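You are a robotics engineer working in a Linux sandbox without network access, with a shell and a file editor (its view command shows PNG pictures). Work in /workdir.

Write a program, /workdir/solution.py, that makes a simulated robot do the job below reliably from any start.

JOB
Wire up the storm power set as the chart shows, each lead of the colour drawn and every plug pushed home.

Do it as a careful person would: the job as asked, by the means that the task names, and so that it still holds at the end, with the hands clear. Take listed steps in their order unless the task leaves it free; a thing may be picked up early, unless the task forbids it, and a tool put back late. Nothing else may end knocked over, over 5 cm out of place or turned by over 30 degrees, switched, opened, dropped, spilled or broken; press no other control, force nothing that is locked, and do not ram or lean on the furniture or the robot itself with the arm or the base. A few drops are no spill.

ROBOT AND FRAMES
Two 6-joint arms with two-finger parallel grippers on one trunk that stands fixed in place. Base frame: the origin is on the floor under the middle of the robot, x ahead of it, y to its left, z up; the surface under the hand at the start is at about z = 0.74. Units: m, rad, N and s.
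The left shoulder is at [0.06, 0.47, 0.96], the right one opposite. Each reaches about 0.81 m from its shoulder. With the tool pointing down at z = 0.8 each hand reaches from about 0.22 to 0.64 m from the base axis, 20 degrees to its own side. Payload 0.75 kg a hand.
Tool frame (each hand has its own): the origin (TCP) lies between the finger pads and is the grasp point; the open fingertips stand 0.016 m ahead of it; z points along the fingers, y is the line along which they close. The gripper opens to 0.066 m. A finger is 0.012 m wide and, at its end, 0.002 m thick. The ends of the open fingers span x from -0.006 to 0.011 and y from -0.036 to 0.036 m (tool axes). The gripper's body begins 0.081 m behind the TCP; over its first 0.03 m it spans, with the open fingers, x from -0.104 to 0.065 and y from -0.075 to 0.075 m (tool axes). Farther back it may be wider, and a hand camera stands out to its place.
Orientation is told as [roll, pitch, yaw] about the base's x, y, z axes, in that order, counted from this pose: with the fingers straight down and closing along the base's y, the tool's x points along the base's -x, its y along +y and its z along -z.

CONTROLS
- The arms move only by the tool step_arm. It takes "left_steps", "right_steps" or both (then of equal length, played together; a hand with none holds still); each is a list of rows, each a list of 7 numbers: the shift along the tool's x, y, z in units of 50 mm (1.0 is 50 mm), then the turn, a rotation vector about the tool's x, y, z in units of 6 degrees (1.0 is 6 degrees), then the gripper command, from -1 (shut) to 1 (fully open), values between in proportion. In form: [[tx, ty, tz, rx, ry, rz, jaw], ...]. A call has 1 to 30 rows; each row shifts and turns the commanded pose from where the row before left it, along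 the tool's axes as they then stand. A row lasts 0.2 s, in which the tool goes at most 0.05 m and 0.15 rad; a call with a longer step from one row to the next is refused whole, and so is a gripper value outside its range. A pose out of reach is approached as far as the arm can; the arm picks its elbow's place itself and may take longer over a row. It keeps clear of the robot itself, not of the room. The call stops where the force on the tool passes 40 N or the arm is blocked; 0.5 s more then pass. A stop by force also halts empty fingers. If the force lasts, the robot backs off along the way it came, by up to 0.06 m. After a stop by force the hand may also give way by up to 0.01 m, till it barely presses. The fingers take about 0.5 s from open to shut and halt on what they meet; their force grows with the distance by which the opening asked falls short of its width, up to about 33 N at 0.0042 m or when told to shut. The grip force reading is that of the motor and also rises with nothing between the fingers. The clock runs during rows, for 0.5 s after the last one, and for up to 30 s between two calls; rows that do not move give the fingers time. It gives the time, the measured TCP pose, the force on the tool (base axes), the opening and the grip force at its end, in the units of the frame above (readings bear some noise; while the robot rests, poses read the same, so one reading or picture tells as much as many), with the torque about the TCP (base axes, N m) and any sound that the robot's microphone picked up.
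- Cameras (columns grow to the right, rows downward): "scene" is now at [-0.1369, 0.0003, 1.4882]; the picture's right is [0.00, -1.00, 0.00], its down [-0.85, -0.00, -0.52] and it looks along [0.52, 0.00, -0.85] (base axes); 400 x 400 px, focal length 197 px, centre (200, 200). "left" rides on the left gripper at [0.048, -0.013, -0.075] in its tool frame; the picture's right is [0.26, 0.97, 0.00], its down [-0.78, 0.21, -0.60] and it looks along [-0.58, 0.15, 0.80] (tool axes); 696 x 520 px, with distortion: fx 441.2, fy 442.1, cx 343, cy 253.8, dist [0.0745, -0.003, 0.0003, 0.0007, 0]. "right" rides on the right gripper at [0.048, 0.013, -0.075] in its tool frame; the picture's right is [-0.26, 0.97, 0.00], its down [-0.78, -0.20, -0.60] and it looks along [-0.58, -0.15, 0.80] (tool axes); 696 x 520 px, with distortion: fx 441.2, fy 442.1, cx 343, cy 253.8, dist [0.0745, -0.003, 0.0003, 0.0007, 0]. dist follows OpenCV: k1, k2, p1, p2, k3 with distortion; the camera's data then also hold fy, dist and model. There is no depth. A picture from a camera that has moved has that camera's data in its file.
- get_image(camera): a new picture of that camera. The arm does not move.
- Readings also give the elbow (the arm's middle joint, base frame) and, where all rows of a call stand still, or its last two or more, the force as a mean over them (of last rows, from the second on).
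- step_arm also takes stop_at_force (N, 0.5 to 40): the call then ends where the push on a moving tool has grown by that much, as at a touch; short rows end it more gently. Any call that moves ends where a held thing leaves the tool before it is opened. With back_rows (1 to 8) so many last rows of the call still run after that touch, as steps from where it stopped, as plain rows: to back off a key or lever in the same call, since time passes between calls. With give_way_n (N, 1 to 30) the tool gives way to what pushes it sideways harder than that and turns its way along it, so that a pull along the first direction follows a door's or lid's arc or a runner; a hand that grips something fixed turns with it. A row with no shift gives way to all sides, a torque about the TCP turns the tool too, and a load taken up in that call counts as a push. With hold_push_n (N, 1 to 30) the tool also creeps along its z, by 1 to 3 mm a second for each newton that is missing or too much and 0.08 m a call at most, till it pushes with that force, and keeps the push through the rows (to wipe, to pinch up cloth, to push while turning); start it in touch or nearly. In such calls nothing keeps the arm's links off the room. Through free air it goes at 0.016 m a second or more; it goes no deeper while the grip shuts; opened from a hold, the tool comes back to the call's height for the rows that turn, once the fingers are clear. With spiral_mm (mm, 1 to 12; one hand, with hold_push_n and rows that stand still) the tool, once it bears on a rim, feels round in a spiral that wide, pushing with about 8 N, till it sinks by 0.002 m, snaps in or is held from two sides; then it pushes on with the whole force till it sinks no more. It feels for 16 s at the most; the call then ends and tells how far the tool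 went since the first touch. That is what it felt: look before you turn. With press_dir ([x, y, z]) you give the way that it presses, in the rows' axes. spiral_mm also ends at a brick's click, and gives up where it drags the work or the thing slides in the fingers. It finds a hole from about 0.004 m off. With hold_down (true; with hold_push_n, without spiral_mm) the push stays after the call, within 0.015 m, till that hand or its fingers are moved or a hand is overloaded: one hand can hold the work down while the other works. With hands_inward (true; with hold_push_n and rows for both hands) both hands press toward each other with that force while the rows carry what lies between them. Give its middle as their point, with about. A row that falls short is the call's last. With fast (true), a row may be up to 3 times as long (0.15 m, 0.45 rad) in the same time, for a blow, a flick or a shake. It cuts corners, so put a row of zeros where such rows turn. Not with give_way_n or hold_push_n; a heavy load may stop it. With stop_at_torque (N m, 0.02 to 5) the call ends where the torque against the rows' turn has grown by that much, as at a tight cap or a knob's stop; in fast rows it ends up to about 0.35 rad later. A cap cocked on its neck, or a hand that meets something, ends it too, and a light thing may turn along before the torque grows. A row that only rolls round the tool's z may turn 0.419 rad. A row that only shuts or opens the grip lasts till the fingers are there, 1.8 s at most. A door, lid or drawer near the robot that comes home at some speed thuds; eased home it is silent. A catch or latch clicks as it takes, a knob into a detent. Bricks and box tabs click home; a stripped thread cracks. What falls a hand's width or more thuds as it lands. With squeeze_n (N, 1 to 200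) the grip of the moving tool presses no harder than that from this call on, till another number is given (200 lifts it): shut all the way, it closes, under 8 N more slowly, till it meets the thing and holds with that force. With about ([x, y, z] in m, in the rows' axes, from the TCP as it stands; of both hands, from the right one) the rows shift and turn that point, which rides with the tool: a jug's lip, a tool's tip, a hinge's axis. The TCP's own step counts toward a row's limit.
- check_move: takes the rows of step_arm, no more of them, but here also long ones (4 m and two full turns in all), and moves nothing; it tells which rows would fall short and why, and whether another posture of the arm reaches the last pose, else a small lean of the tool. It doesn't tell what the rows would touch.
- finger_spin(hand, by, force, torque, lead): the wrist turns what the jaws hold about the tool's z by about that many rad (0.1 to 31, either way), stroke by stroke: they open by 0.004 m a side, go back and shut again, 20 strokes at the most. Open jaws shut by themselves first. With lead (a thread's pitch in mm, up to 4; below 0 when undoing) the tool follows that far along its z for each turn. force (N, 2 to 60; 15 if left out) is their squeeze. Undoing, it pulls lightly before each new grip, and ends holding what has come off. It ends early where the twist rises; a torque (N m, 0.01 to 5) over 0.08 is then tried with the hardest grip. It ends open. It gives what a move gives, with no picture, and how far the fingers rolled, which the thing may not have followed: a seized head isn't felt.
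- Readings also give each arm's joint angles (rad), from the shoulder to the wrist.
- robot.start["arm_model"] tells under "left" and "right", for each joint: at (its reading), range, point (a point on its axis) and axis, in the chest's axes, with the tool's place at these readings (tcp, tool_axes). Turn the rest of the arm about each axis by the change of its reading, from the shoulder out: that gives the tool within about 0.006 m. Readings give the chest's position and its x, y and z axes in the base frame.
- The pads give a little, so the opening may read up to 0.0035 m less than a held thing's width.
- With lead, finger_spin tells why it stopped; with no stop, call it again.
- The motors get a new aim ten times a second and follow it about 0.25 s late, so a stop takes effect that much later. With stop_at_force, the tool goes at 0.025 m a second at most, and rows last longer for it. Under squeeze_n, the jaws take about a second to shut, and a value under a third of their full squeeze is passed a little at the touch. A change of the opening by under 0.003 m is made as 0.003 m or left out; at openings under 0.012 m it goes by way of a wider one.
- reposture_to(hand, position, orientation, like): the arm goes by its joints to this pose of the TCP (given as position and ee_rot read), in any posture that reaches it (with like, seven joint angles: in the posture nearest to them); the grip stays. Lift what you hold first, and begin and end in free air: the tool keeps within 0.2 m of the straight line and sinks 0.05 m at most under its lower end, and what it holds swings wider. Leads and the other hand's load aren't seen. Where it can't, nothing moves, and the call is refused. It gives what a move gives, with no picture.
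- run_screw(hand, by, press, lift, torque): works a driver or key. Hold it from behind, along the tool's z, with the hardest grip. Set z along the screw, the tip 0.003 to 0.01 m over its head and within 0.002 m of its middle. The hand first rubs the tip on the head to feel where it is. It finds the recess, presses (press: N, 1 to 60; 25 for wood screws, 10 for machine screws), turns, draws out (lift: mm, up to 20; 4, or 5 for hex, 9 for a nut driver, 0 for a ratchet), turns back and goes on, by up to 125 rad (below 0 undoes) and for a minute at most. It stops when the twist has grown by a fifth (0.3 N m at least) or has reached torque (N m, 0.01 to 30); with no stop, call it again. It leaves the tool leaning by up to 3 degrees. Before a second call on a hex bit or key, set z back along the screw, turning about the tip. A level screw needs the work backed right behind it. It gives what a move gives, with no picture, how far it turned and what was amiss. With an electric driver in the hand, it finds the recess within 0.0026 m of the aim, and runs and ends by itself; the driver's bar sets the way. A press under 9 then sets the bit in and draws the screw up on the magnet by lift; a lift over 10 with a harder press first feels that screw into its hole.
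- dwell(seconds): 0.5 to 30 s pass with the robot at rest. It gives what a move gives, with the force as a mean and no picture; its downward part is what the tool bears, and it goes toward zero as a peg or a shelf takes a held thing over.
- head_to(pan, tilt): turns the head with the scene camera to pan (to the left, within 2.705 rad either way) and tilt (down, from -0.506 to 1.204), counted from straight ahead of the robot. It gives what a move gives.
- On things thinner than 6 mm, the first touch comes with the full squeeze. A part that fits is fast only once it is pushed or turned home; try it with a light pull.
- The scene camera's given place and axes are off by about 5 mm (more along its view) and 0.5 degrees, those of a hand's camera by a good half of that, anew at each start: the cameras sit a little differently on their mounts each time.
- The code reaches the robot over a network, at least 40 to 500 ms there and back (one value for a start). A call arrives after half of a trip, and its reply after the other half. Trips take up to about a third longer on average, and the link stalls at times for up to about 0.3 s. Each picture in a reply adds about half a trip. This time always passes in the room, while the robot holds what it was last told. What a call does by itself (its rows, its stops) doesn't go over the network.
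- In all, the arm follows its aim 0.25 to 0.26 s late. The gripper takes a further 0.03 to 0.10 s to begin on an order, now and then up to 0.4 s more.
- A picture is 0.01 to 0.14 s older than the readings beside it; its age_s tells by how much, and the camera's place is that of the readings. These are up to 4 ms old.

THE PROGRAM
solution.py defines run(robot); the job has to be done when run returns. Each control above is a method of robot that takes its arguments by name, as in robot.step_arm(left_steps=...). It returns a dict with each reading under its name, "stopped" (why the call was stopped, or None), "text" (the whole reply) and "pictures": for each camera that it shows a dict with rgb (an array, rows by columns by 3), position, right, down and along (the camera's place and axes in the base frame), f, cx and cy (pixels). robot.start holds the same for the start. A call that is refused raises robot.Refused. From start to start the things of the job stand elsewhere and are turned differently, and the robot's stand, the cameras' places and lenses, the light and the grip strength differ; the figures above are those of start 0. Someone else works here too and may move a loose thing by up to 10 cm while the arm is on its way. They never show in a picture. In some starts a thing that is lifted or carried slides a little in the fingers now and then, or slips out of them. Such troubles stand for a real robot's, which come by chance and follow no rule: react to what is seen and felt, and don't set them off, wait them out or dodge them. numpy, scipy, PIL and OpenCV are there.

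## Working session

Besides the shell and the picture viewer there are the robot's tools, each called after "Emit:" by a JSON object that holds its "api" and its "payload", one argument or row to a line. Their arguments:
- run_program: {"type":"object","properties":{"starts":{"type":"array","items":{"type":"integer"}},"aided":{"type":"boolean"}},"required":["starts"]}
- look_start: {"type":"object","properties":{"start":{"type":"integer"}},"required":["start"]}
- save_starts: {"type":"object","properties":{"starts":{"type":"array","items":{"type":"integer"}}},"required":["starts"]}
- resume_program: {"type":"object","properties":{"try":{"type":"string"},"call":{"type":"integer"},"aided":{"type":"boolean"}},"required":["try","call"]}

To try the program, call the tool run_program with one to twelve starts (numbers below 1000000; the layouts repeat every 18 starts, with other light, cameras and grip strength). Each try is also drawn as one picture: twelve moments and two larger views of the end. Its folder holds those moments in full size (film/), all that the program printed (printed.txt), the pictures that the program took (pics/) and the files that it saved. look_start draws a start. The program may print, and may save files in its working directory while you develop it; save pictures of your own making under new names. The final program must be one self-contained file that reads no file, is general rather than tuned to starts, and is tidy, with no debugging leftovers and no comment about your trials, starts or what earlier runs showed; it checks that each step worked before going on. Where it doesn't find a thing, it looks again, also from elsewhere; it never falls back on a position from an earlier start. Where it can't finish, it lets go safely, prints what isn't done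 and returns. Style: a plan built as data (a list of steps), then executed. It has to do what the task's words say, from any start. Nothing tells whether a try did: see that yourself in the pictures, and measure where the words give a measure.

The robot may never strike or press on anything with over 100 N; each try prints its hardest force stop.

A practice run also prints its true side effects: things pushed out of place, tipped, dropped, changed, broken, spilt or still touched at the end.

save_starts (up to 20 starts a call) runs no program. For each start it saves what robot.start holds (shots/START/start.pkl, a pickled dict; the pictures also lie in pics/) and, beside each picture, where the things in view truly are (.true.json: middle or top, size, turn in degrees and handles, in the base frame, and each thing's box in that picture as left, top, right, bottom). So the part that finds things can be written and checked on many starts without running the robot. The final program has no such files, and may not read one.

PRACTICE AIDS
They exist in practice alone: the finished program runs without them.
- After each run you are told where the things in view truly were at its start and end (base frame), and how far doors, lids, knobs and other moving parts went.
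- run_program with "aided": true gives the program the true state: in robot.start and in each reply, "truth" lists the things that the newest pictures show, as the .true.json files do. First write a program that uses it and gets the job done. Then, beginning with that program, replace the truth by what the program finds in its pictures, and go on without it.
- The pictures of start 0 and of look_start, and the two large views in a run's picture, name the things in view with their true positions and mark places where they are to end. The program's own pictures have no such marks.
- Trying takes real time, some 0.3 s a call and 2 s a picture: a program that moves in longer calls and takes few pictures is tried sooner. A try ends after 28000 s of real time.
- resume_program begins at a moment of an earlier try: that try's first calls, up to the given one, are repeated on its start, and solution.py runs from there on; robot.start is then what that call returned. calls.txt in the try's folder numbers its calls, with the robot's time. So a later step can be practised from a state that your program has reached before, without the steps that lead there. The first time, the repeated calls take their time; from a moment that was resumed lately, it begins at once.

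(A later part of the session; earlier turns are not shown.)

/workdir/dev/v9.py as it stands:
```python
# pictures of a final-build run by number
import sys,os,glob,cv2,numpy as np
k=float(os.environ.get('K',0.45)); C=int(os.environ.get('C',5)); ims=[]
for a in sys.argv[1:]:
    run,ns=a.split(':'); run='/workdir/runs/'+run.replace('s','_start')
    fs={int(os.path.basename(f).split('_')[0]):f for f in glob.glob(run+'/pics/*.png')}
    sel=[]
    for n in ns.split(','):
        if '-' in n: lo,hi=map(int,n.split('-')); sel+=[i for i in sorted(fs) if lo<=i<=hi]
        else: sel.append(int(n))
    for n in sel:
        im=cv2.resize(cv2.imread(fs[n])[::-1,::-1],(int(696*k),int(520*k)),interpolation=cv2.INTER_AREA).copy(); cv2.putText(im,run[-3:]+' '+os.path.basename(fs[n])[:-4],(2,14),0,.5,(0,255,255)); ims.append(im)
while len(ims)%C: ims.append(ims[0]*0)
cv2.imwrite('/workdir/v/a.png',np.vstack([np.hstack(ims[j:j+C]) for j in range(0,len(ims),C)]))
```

View /workdir/v/a.png

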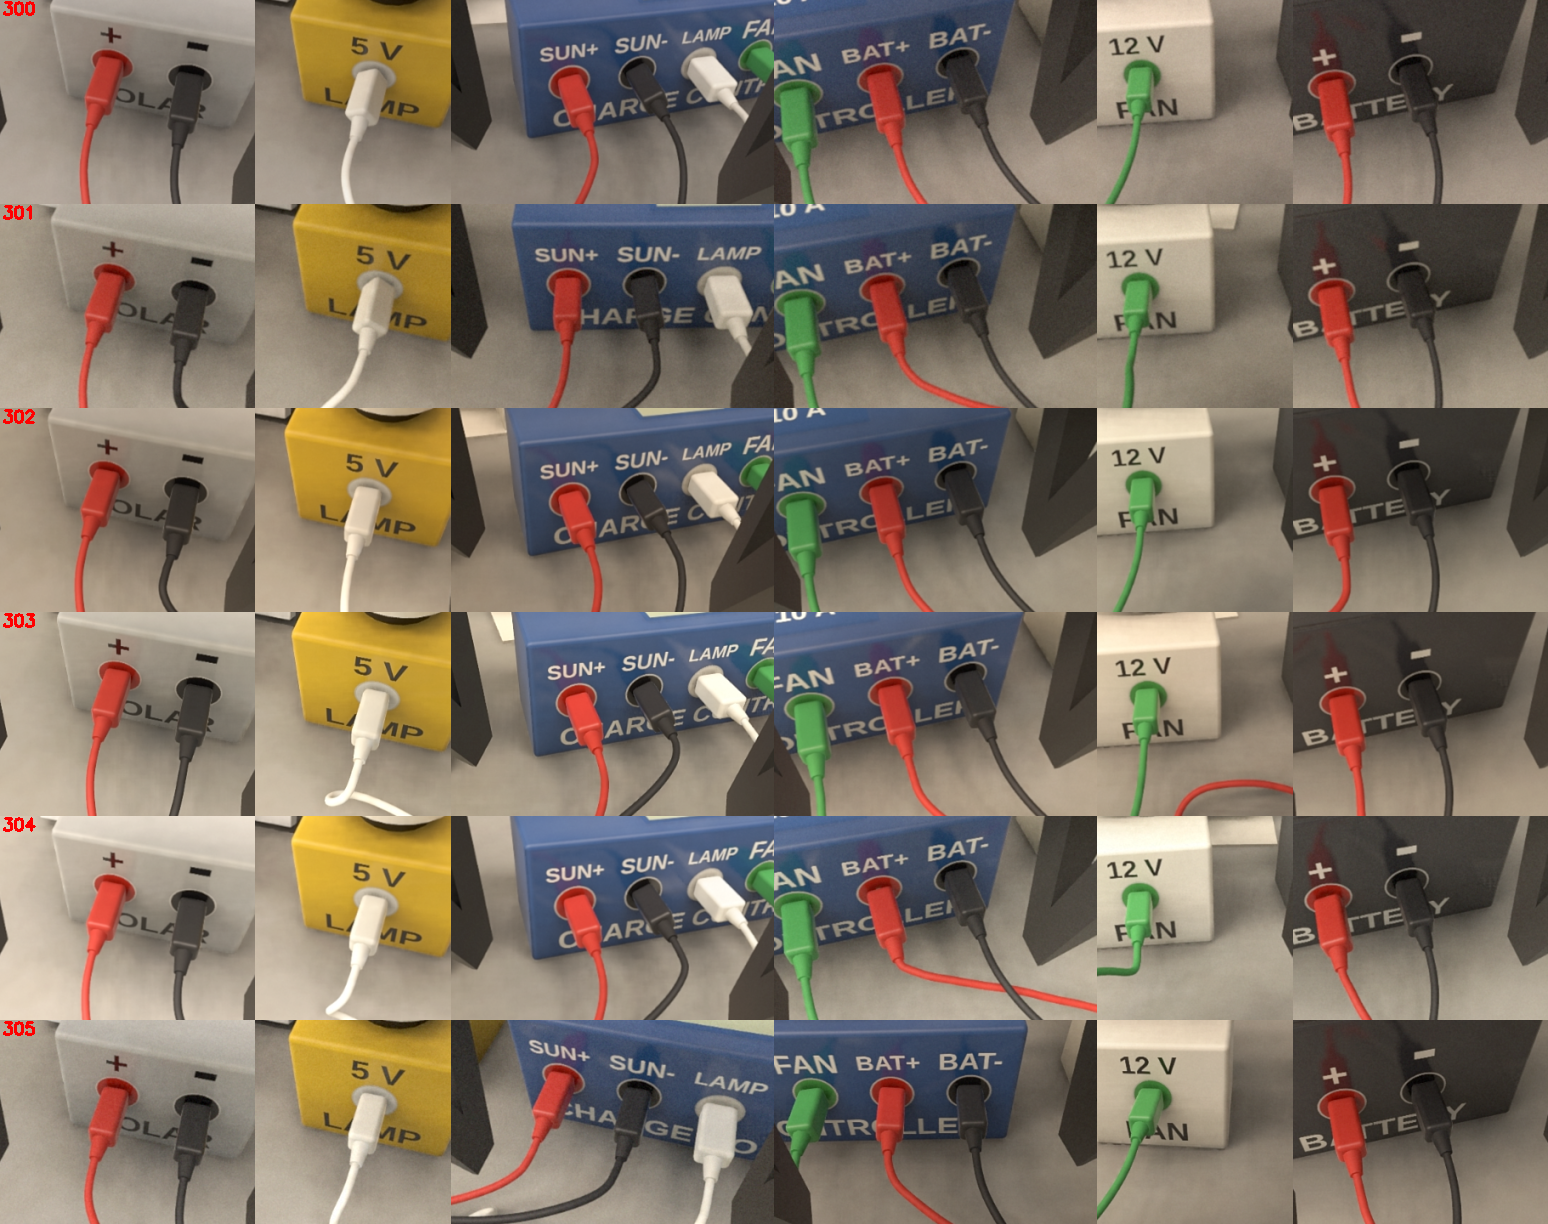

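View /workdir/v/b.png

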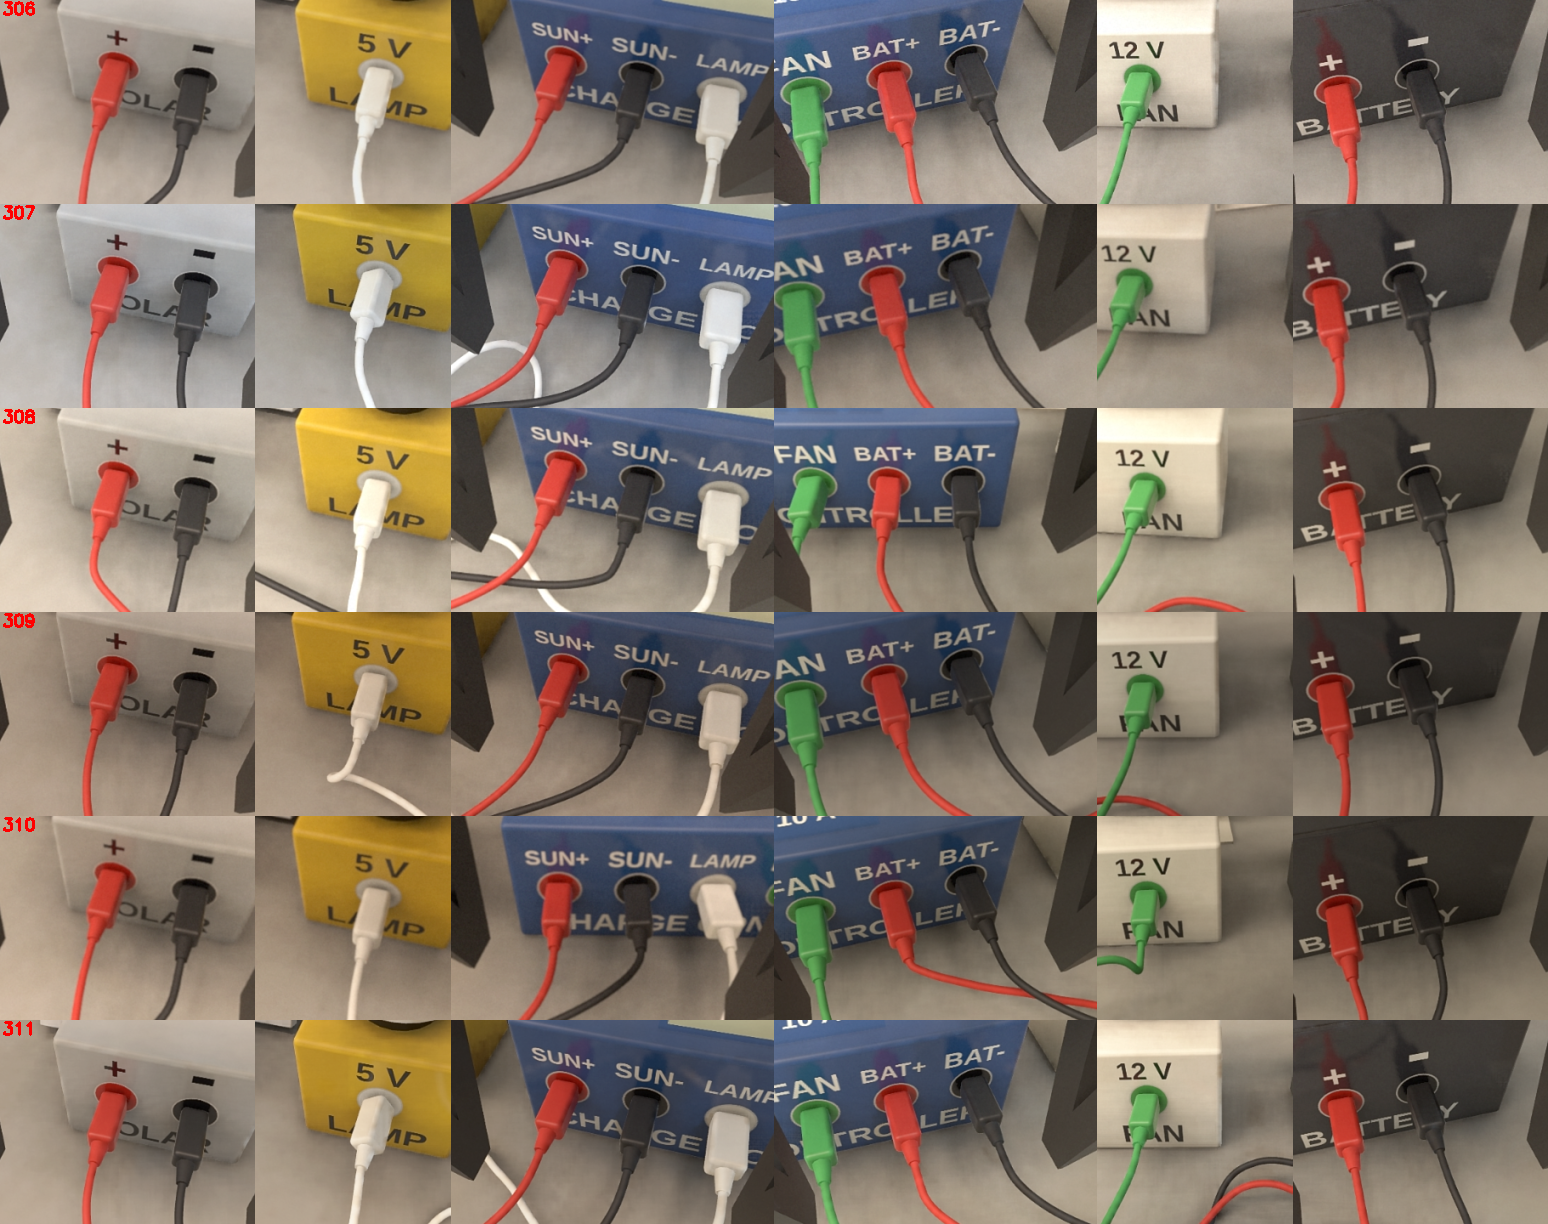

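```bash
cd /workdir && ls runs/044_start310 && awk '{ $1="";$2="";$3=""; print }' runs/044_start310/calls.txt | sort | uniq -c | sort -rn | head; ls runs/044_start310/pics | grep png | tr '\n' ' ' | head -c 3000; echo; cat runs/044_start310/pics/$(ls runs/044_start310/pics | grep json | sed -n 20p)
```

```text
calls.txt
film
film.png
pics
printed.txt
solution.py
    446    step_arm
    103    get_image
      4    reposture_to
      1    head_to
000_left.png 000_right.png 000_scene.png 005_scene.png 007_left.png 010_left.png 012_left.png 015_left.png 017_left.png 020_left.png 023_left.png 026_left.png 030_right.png 033_right.png 035_right.png 038_right.png 040_right.png 043_right.png 046_right.png 049_right.png 052_right.png 056_left.png 059_left.png 070_left.png 075_left.png 077_left.png 098_left.png 102_left.png 106_left.png 108_left.png 111_left.png 121_left.png 125_left.png 127_left.png 142_left.png 144_left.png 156_left.png 160_left.png 162_left.png 180_left.png 182_left.png 193_left.png 198_left.png 200_left.png 215_right.png 225_right.png 236_left.png 238_left.png 247_left.png 252_left.png 254_left.png 267_right.png 269_right.png 271_right.png 282_right.png 286_right.png 288_right.png 302_right.png 311_right.png 315_right.png 317_right.png 333_right.png 335_right.png 337_right.png 347_right.png 351_right.png 353_right.png 370_right.png 372_right.png 381_right.png 385_right.png 395_right.png 404_right.png 408_right.png 410_right.png 425_right.png 428_left.png 431_right.png 441_right.png 445_right.png 447_right.png 463_right.png 465_right.png 476_right.png 480_right.png 490_right.png 499_right.png 503_right.png 505_right.png 521_right.png 523_right.png 534_right.png 539_right.png 541_right.png 554_right.png 556_right.png 558_right.png 561_left.png 563_left.png 565_left.png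 588_right.png 590_right.png 592_right.png 596_left.png 598_left.png 600_left.png 
{"position": [0.2275, -0.3131, 1.0149], "right": [0.3036, 0.9521, 0.0357], "down": [0.8096, -0.2776, 0.5172], "along": [0.5024, -0.1282, -0.8551], "f": 441.2, "cx": 343.0, "cy": 253.8, "fy": 442.1, "dist": [0.0745, -0.003, 0.0003, 0.0007, 0], "model": "radial", "age_s": 0.025}
```

View /workdir/runs/044_start310/film.png

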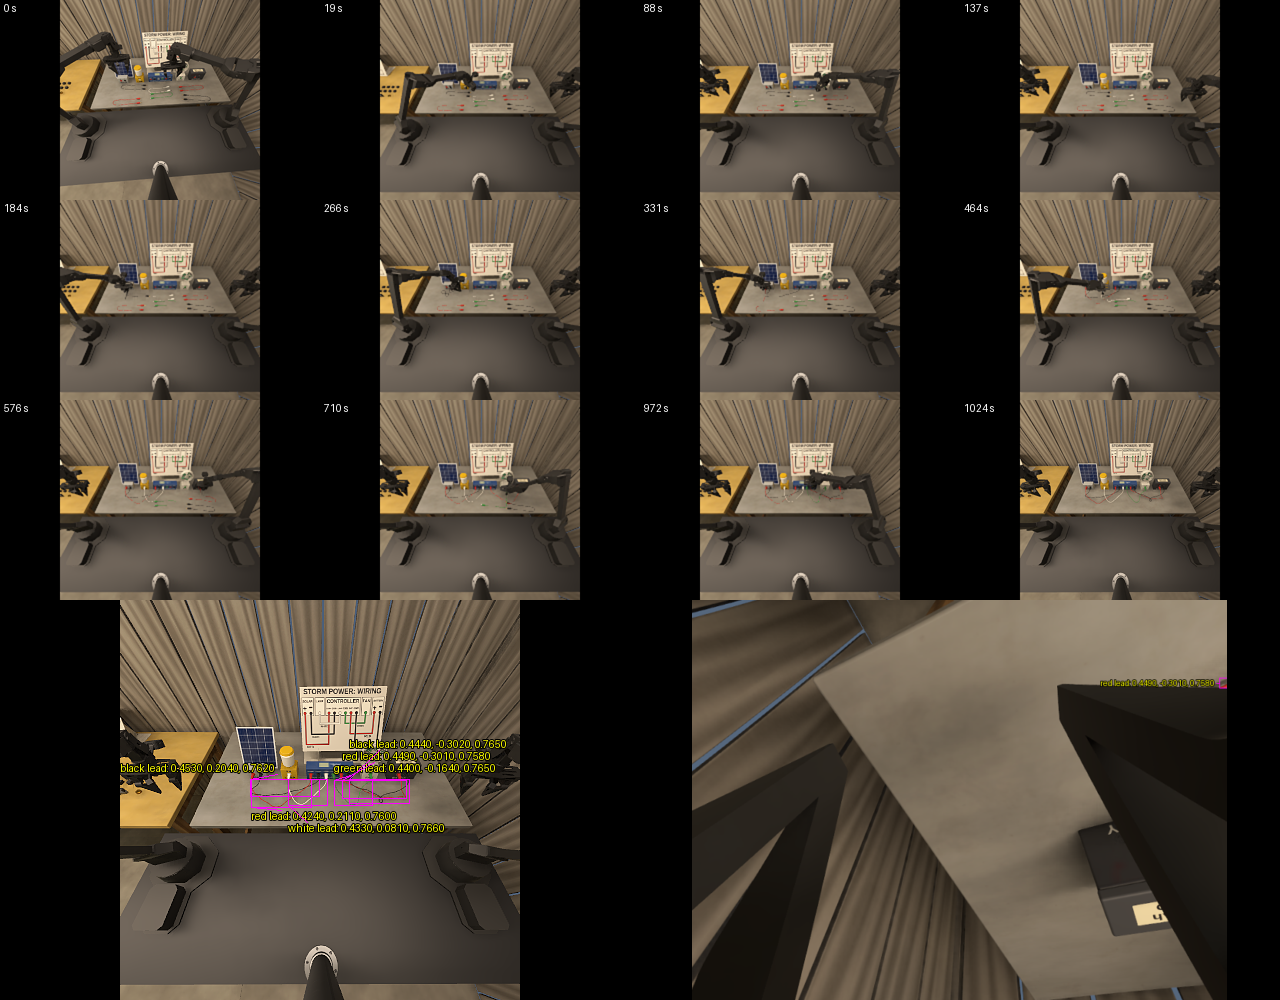

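```bash
cd /workdir && K=0.42 C=6 python3 dev/v9.py 044s310:56-127,370-410,463-505 && cp v/a.png v/c.png; for r in runs/043_start* runs/044_start*; do echo $r $(ls $r/pics | grep -c png) $(tail -1 $r/calls.txt) "|" $(cat $r/printed.txt | tr '\n' ' '); done
```

```text
runs/043_start288 99 547 1070.3 s step_arm | All twelve plugs are home.
runs/043_start289 80 430 795.7 s step_arm | All twelve plugs are home.
runs/043_start290 79 420 899.2 s step_arm | All twelve plugs are home.
runs/043_start291 169 861 1952.3 s step_arm | Step connect failed: the white plug isn't where it was All twelve plugs are home.
runs/043_start292 91 479 890.9 s step_arm | All twelve plugs are home.
runs/043_start293 83 456 851.1 s step_arm | All twelve plugs are home.
runs/043_start294 102 602 1297.4 s step_arm | All twelve plugs are home.
runs/043_start295 83 457 987.6 s step_arm | All twelve plugs are home.
runs/043_start296 158 714 1432.8 s step_arm | Step connect failed: the green plug is hemmed in All twelve plugs are home.
runs/043_start297 96 535 1195.0 s step_arm | All twelve plugs are home.
runs/043_start298 83 444 905.4 s step_arm | All twelve plugs are home.
runs/043_start299 78 422 892.7 s step_arm | All twelve plugs are home.
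runs/044_start300 92 500 948.3 s step_arm | All twelve plugs are home.
runs/044_start301 82 449 821.3 s step_arm | All twelve plugs are home.
runs/044_start302 103 634 1054.1 s step_arm | All twelve plugs are home.
runs/044_start303 86 475 836.0 s step_arm | All twelve plugs are home.
runs/044_start304 87 506 944.3 s step_arm | All twelve plugs are home.
runs/044_start305 100 571 1102.7 s step_arm | All twelve plugs are home.
runs/044_start306 87 471 923.1 s step_arm | All twelve plugs are home.
runs/044_start307 79 432 769.0 s step_arm | All twelve plugs are home.
runs/044_start308 88 473 1037.9 s step_arm | All twelve plugs are home.
runs/044_start309 86 482 883.4 s step_arm | All twelve plugs are home.
runs/044_start310 106 554 1024.3 s step_arm | All twelve plugs are home.
runs/044_start311 79 424 777.8 s step_arm | All twelve plugs are home.
```

View /workdir/v/c.png

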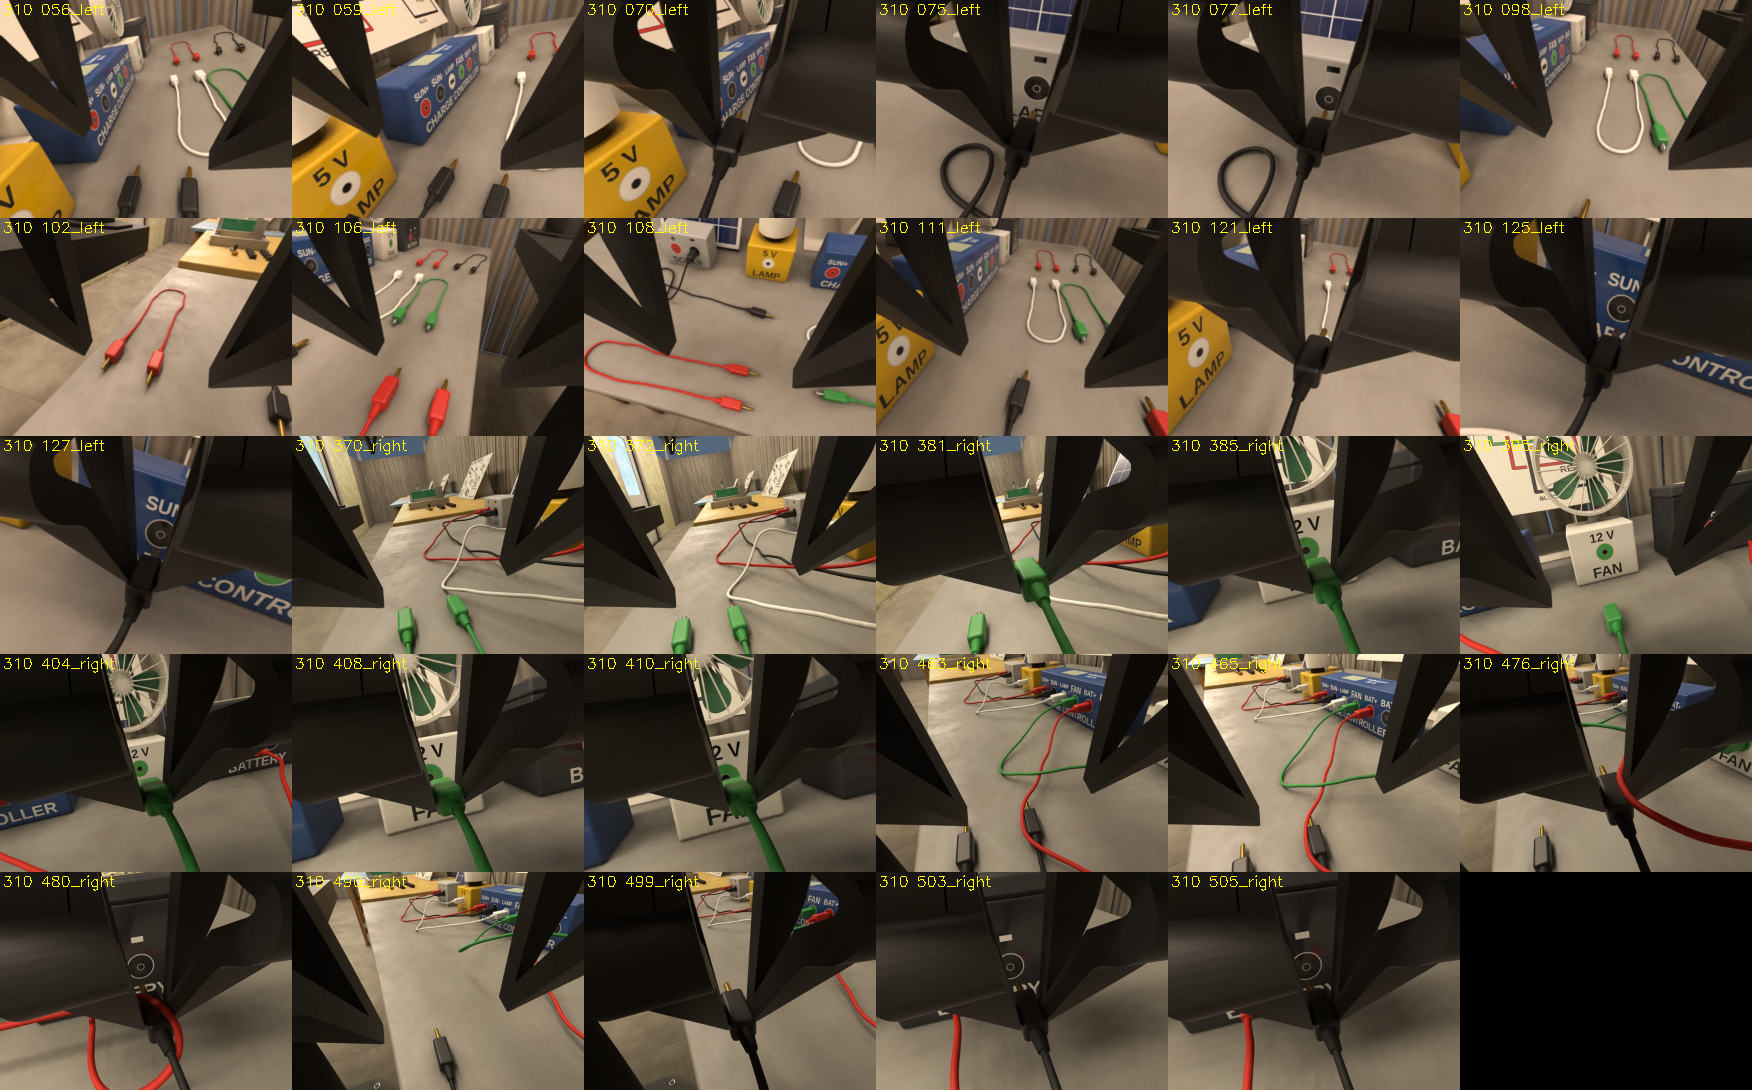

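```bash
cd /workdir && ls runs/043_start291/pics | grep png | tr '\n' ' '; echo; ls runs/043_start296/pics | grep png | tr '\n' ' '; echo; K=0.27 C=10 python3 dev/v9.py 043s291:200-760 && cp v/a.png v/c.png && K=0.27 C=10 python3 dev/v9.py 043s296:200-700 && cp v/a.png v/d.png
```

```text
000_left.png 000_right.png 000_scene.png 005_scene.png 007_left.png 010_left.png 012_left.png 015_left.png 017_left.png 020_left.png 023_left.png 026_left.png 030_right.png 033_right.png 035_right.png 038_right.png 040_right.png 043_right.png 046_right.png 049_right.png 052_right.png 056_left.png 067_left.png 072_left.png 074_left.png 091_left.png 101_left.png 105_left.png 108_left.png 124_left.png 127_left.png 139_left.png 143_left.png 145_left.png 161_left.png 170_left.png 175_left.png 177_left.png 197_right.png 207_right.png 218_left.png 220_left.png 232_left.png 237_left.png 239_left.png 254_right.png 257_right.png 259_right.png 282_right.png 284_right.png 287_left.png 308_left.png 331_right.png 334_left.png 358_left.png 360_left.png 362_left.png 364_left.png 366_left.png 369_left.png 378_left.png 382_left.png 384_left.png 397_left.png 400_left.png 422_left.png 424_left.png 426_left.png 428_left.png 431_left.png 433_left.png 435_left.png 437_left.png 439_left.png 451_left.png 453_left.png 456_left.png 458_left.png 461_right.png 464_left.png 466_left.png 468_left.png 492_left.png 495_left.png 497_left.png 500_left.png 503_left.png 507_right.png 525_right.png 527_right.png 536_right.png 541_right.png 543_right.png 558_right.png 560_right.png 562_right.png 571_right.png 575_right.png 577_right.png 592_right.png 601_right.png 606_right.png 608_right.png 623_right.png 626_left.png 629_right.png 638_right.png 642_right.png 644_right.png 658_right.png 667_right.png 671_right.png 673_right.png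 687_right.png 689_right.png 692_right.png 697_right.png 700_right.png 702_right.png 704_right.png 716_right.png 718_right.png 727_right.png 731_right.png 733_right.png 748_right.png 750_right.png 752_right.png 755_left.png 757_left.png 759_left.png 761_left.png 763_left.png 765_left.png 767_left.png 770_right.png 773_left.png 775_left.png 778_left.png 780_left.png 782_left.png 796_left.png 798_left.png 800_left.png 802_left.png 804_left.png 806_left.png 808_left.png 821_left.png 823_left.png 825_left.png 827_left.png 830_right.png 833_left.png 835_left.png 846_left.png 855_left.png 858_left.png 869_left.png 879_right.png 888_right.png 892_right.png 894_right.png 908_right.png 910_right.png 913_right.png 916_left.png 918_left.png 920_left.png 
000_left.png 000_right.png 000_scene.png 005_scene.png 007_left.png 010_left.png 013_left.png 015_left.png 018_left.png 020_left.png 023_left.png 026_left.png 030_right.png 033_right.png 035_right.png 038_right.png 040_right.png 043_right.png 046_right.png 049_right.png 052_right.png 056_left.png 068_left.png 073_left.png 075_left.png 093_left.png 104_left.png 108_left.png 110_left.png 127_left.png 137_left.png 142_left.png 144_left.png 161_right.png 171_right.png 175_right.png 177_right.png 193_right.png 203_right.png 207_right.png 209_right.png 229_right.png 238_right.png 243_right.png 245_right.png 263_right.png 276_right.png 280_right.png 291_right.png 301_right.png 311_right.png 321_right.png 330_right.png 332_right.png 344_right.png 348_right.png 350_right.png 364_right.png 366_right.png 368_right.png 370_right.png 373_left.png 377_right.png 379_right.png 381_right.png 383_right.png 385_right.png 387_right.png 390_left.png 394_right.png 397_left.png 400_right.png 402_right.png 404_right.png 406_right.png 410_left.png 413_right.png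 416_left.png 419_right.png 421_right.png 425_left.png 428_right.png 431_left.png 434_right.png 436_right.png 438_right.png 440_right.png 443_right.png 455_right.png 458_left.png 462_right.png 465_left.png 468_right.png 470_right.png 473_left.png 475_left.png 489_left.png 493_left.png 495_left.png 508_left.png 510_left.png 513_left.png 522_left.png 526_left.png 528_left.png 544_right.png 546_right.png 548_right.png 550_right.png 563_right.png 568_right.png 570_right.png 591_right.png 593_right.png 595_right.png 598_left.png 600_left.png 603_left.png 620_right.png 622_right.png 624_right.png 626_right.png 628_right.png 638_right.png 642_right.png 644_right.png 658_right.png 660_right.png 662_right.png 665_left.png 668_left.png 670_left.png 673_right.png 675_right.png 677_right.png 679_right.png 691_right.png 693_right.png 695_right.png 698_right.png 700_right.png 702_right.png 704_right.png 706_right.png 708_right.png 710_right.png 722_right.png 724_right.png 726_right.png 737_right.png 741_right.png 743_right.png 757_right.png 759_right.png 761_right.png 764_left.png 766_left.png 768_left.png 
```

View /workdir/v/c.png

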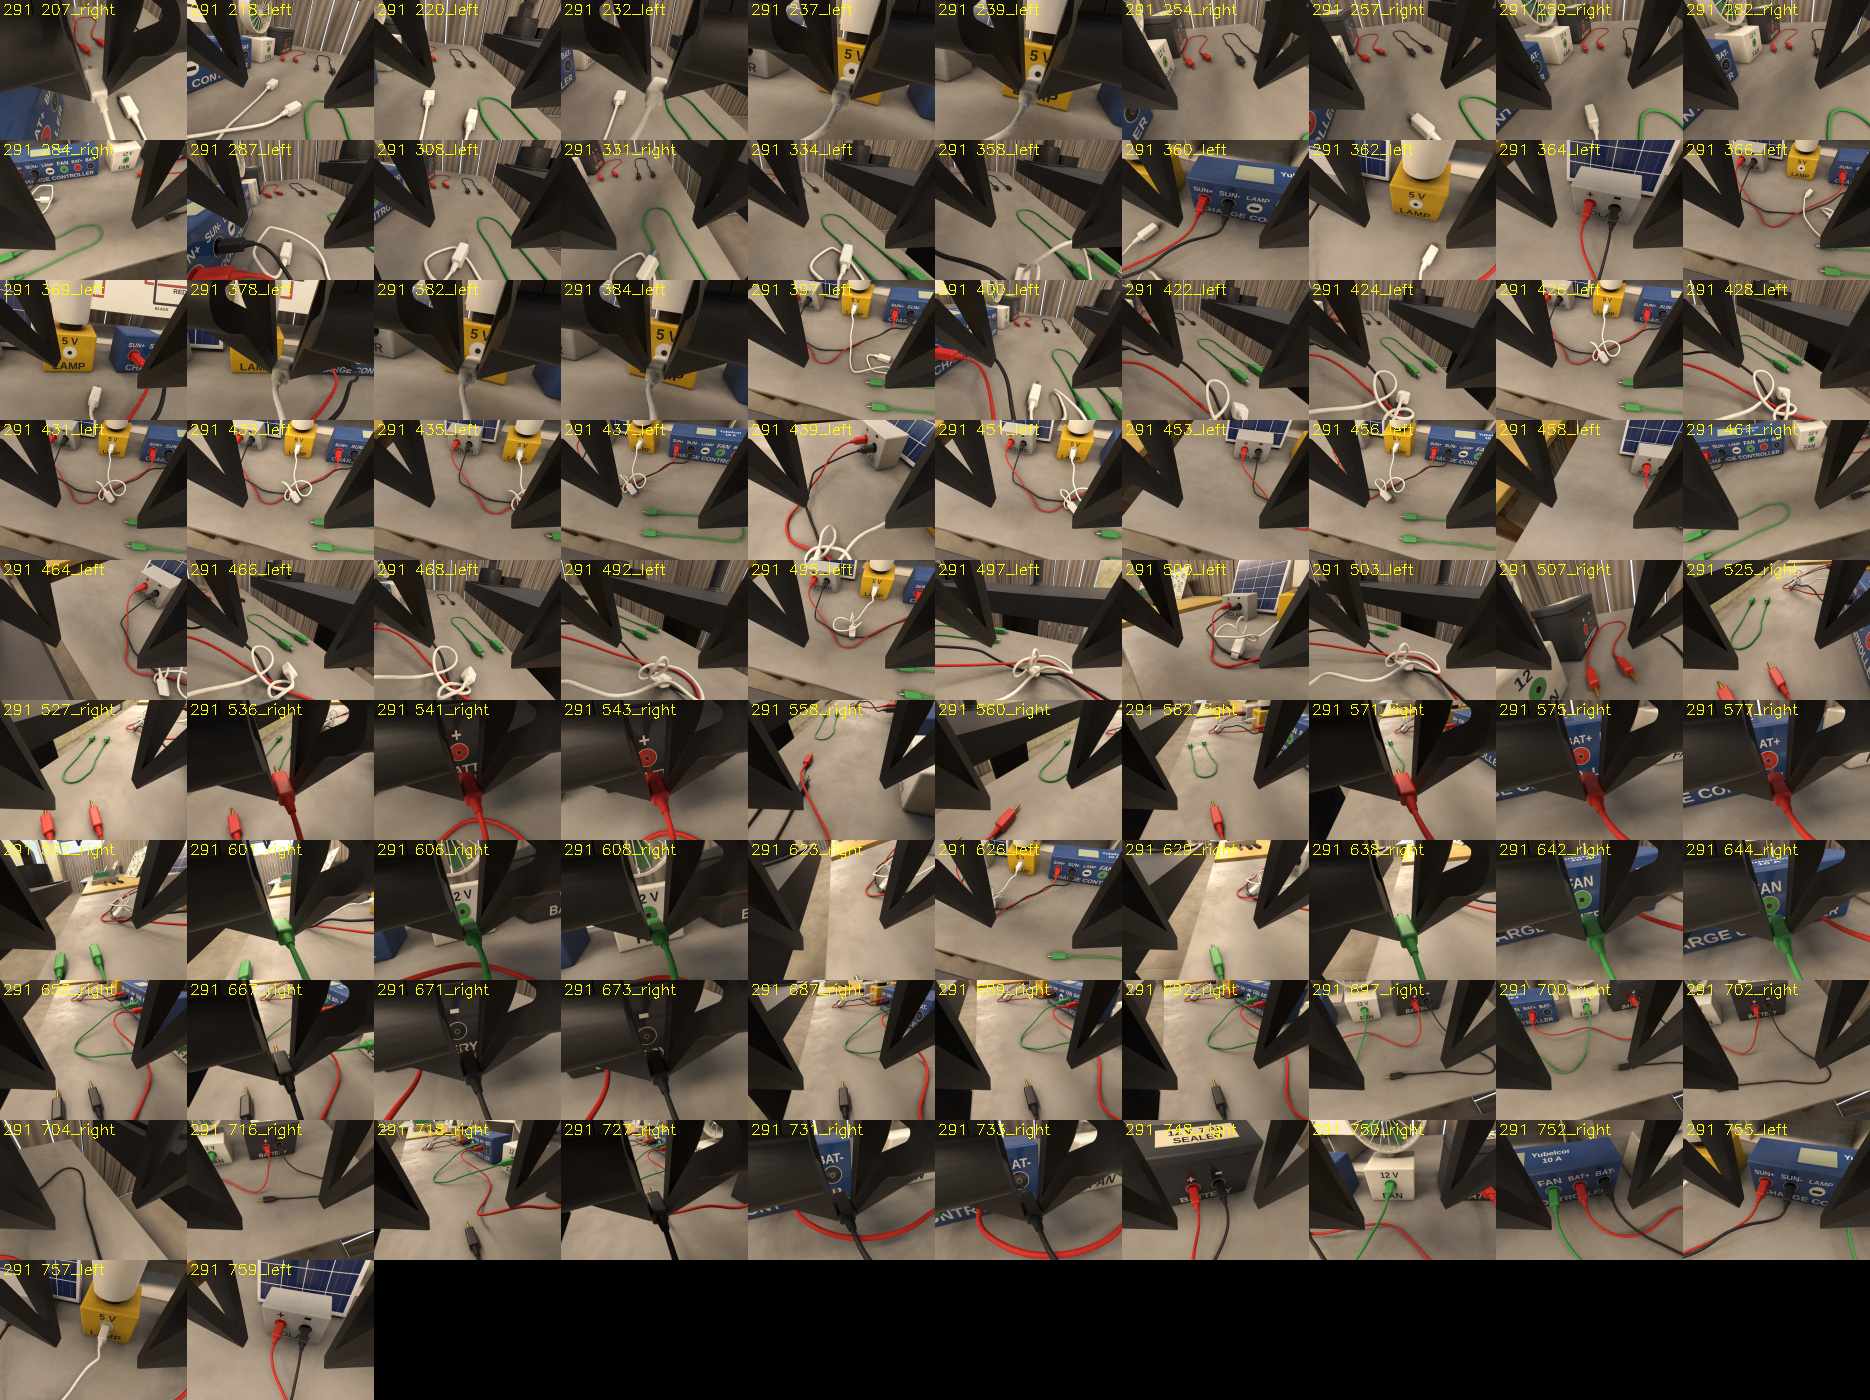

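View /workdir/v/d.png

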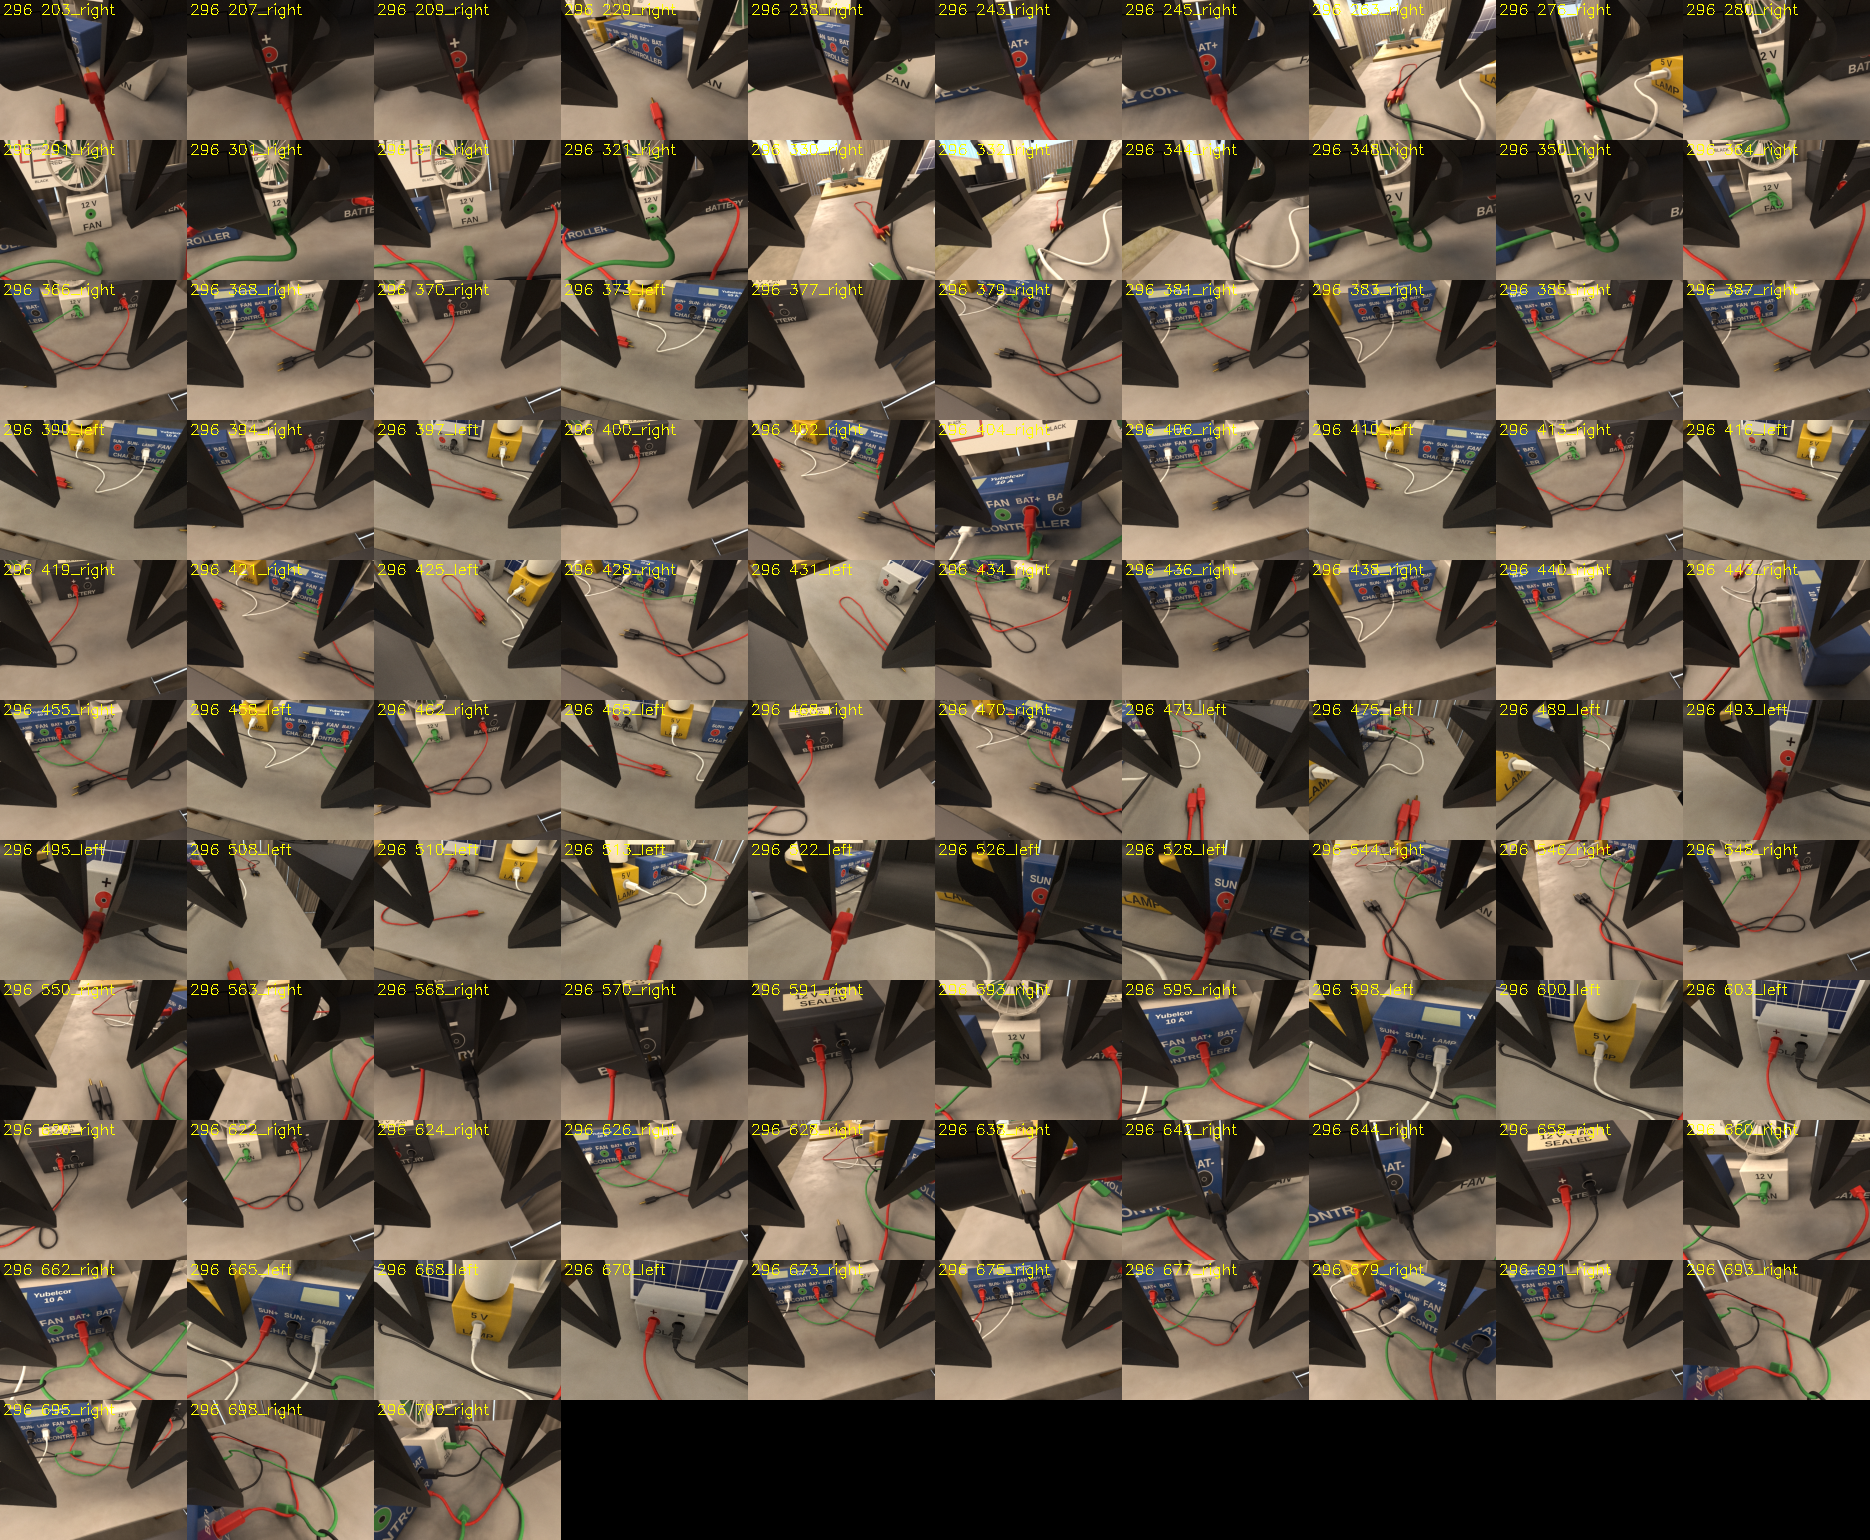

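```bash
cd /workdir && cmp solution.py runs/044_start310/solution.py && cmp solution.py runs/043_start291/solution.py && echo same
```

```text
same
```

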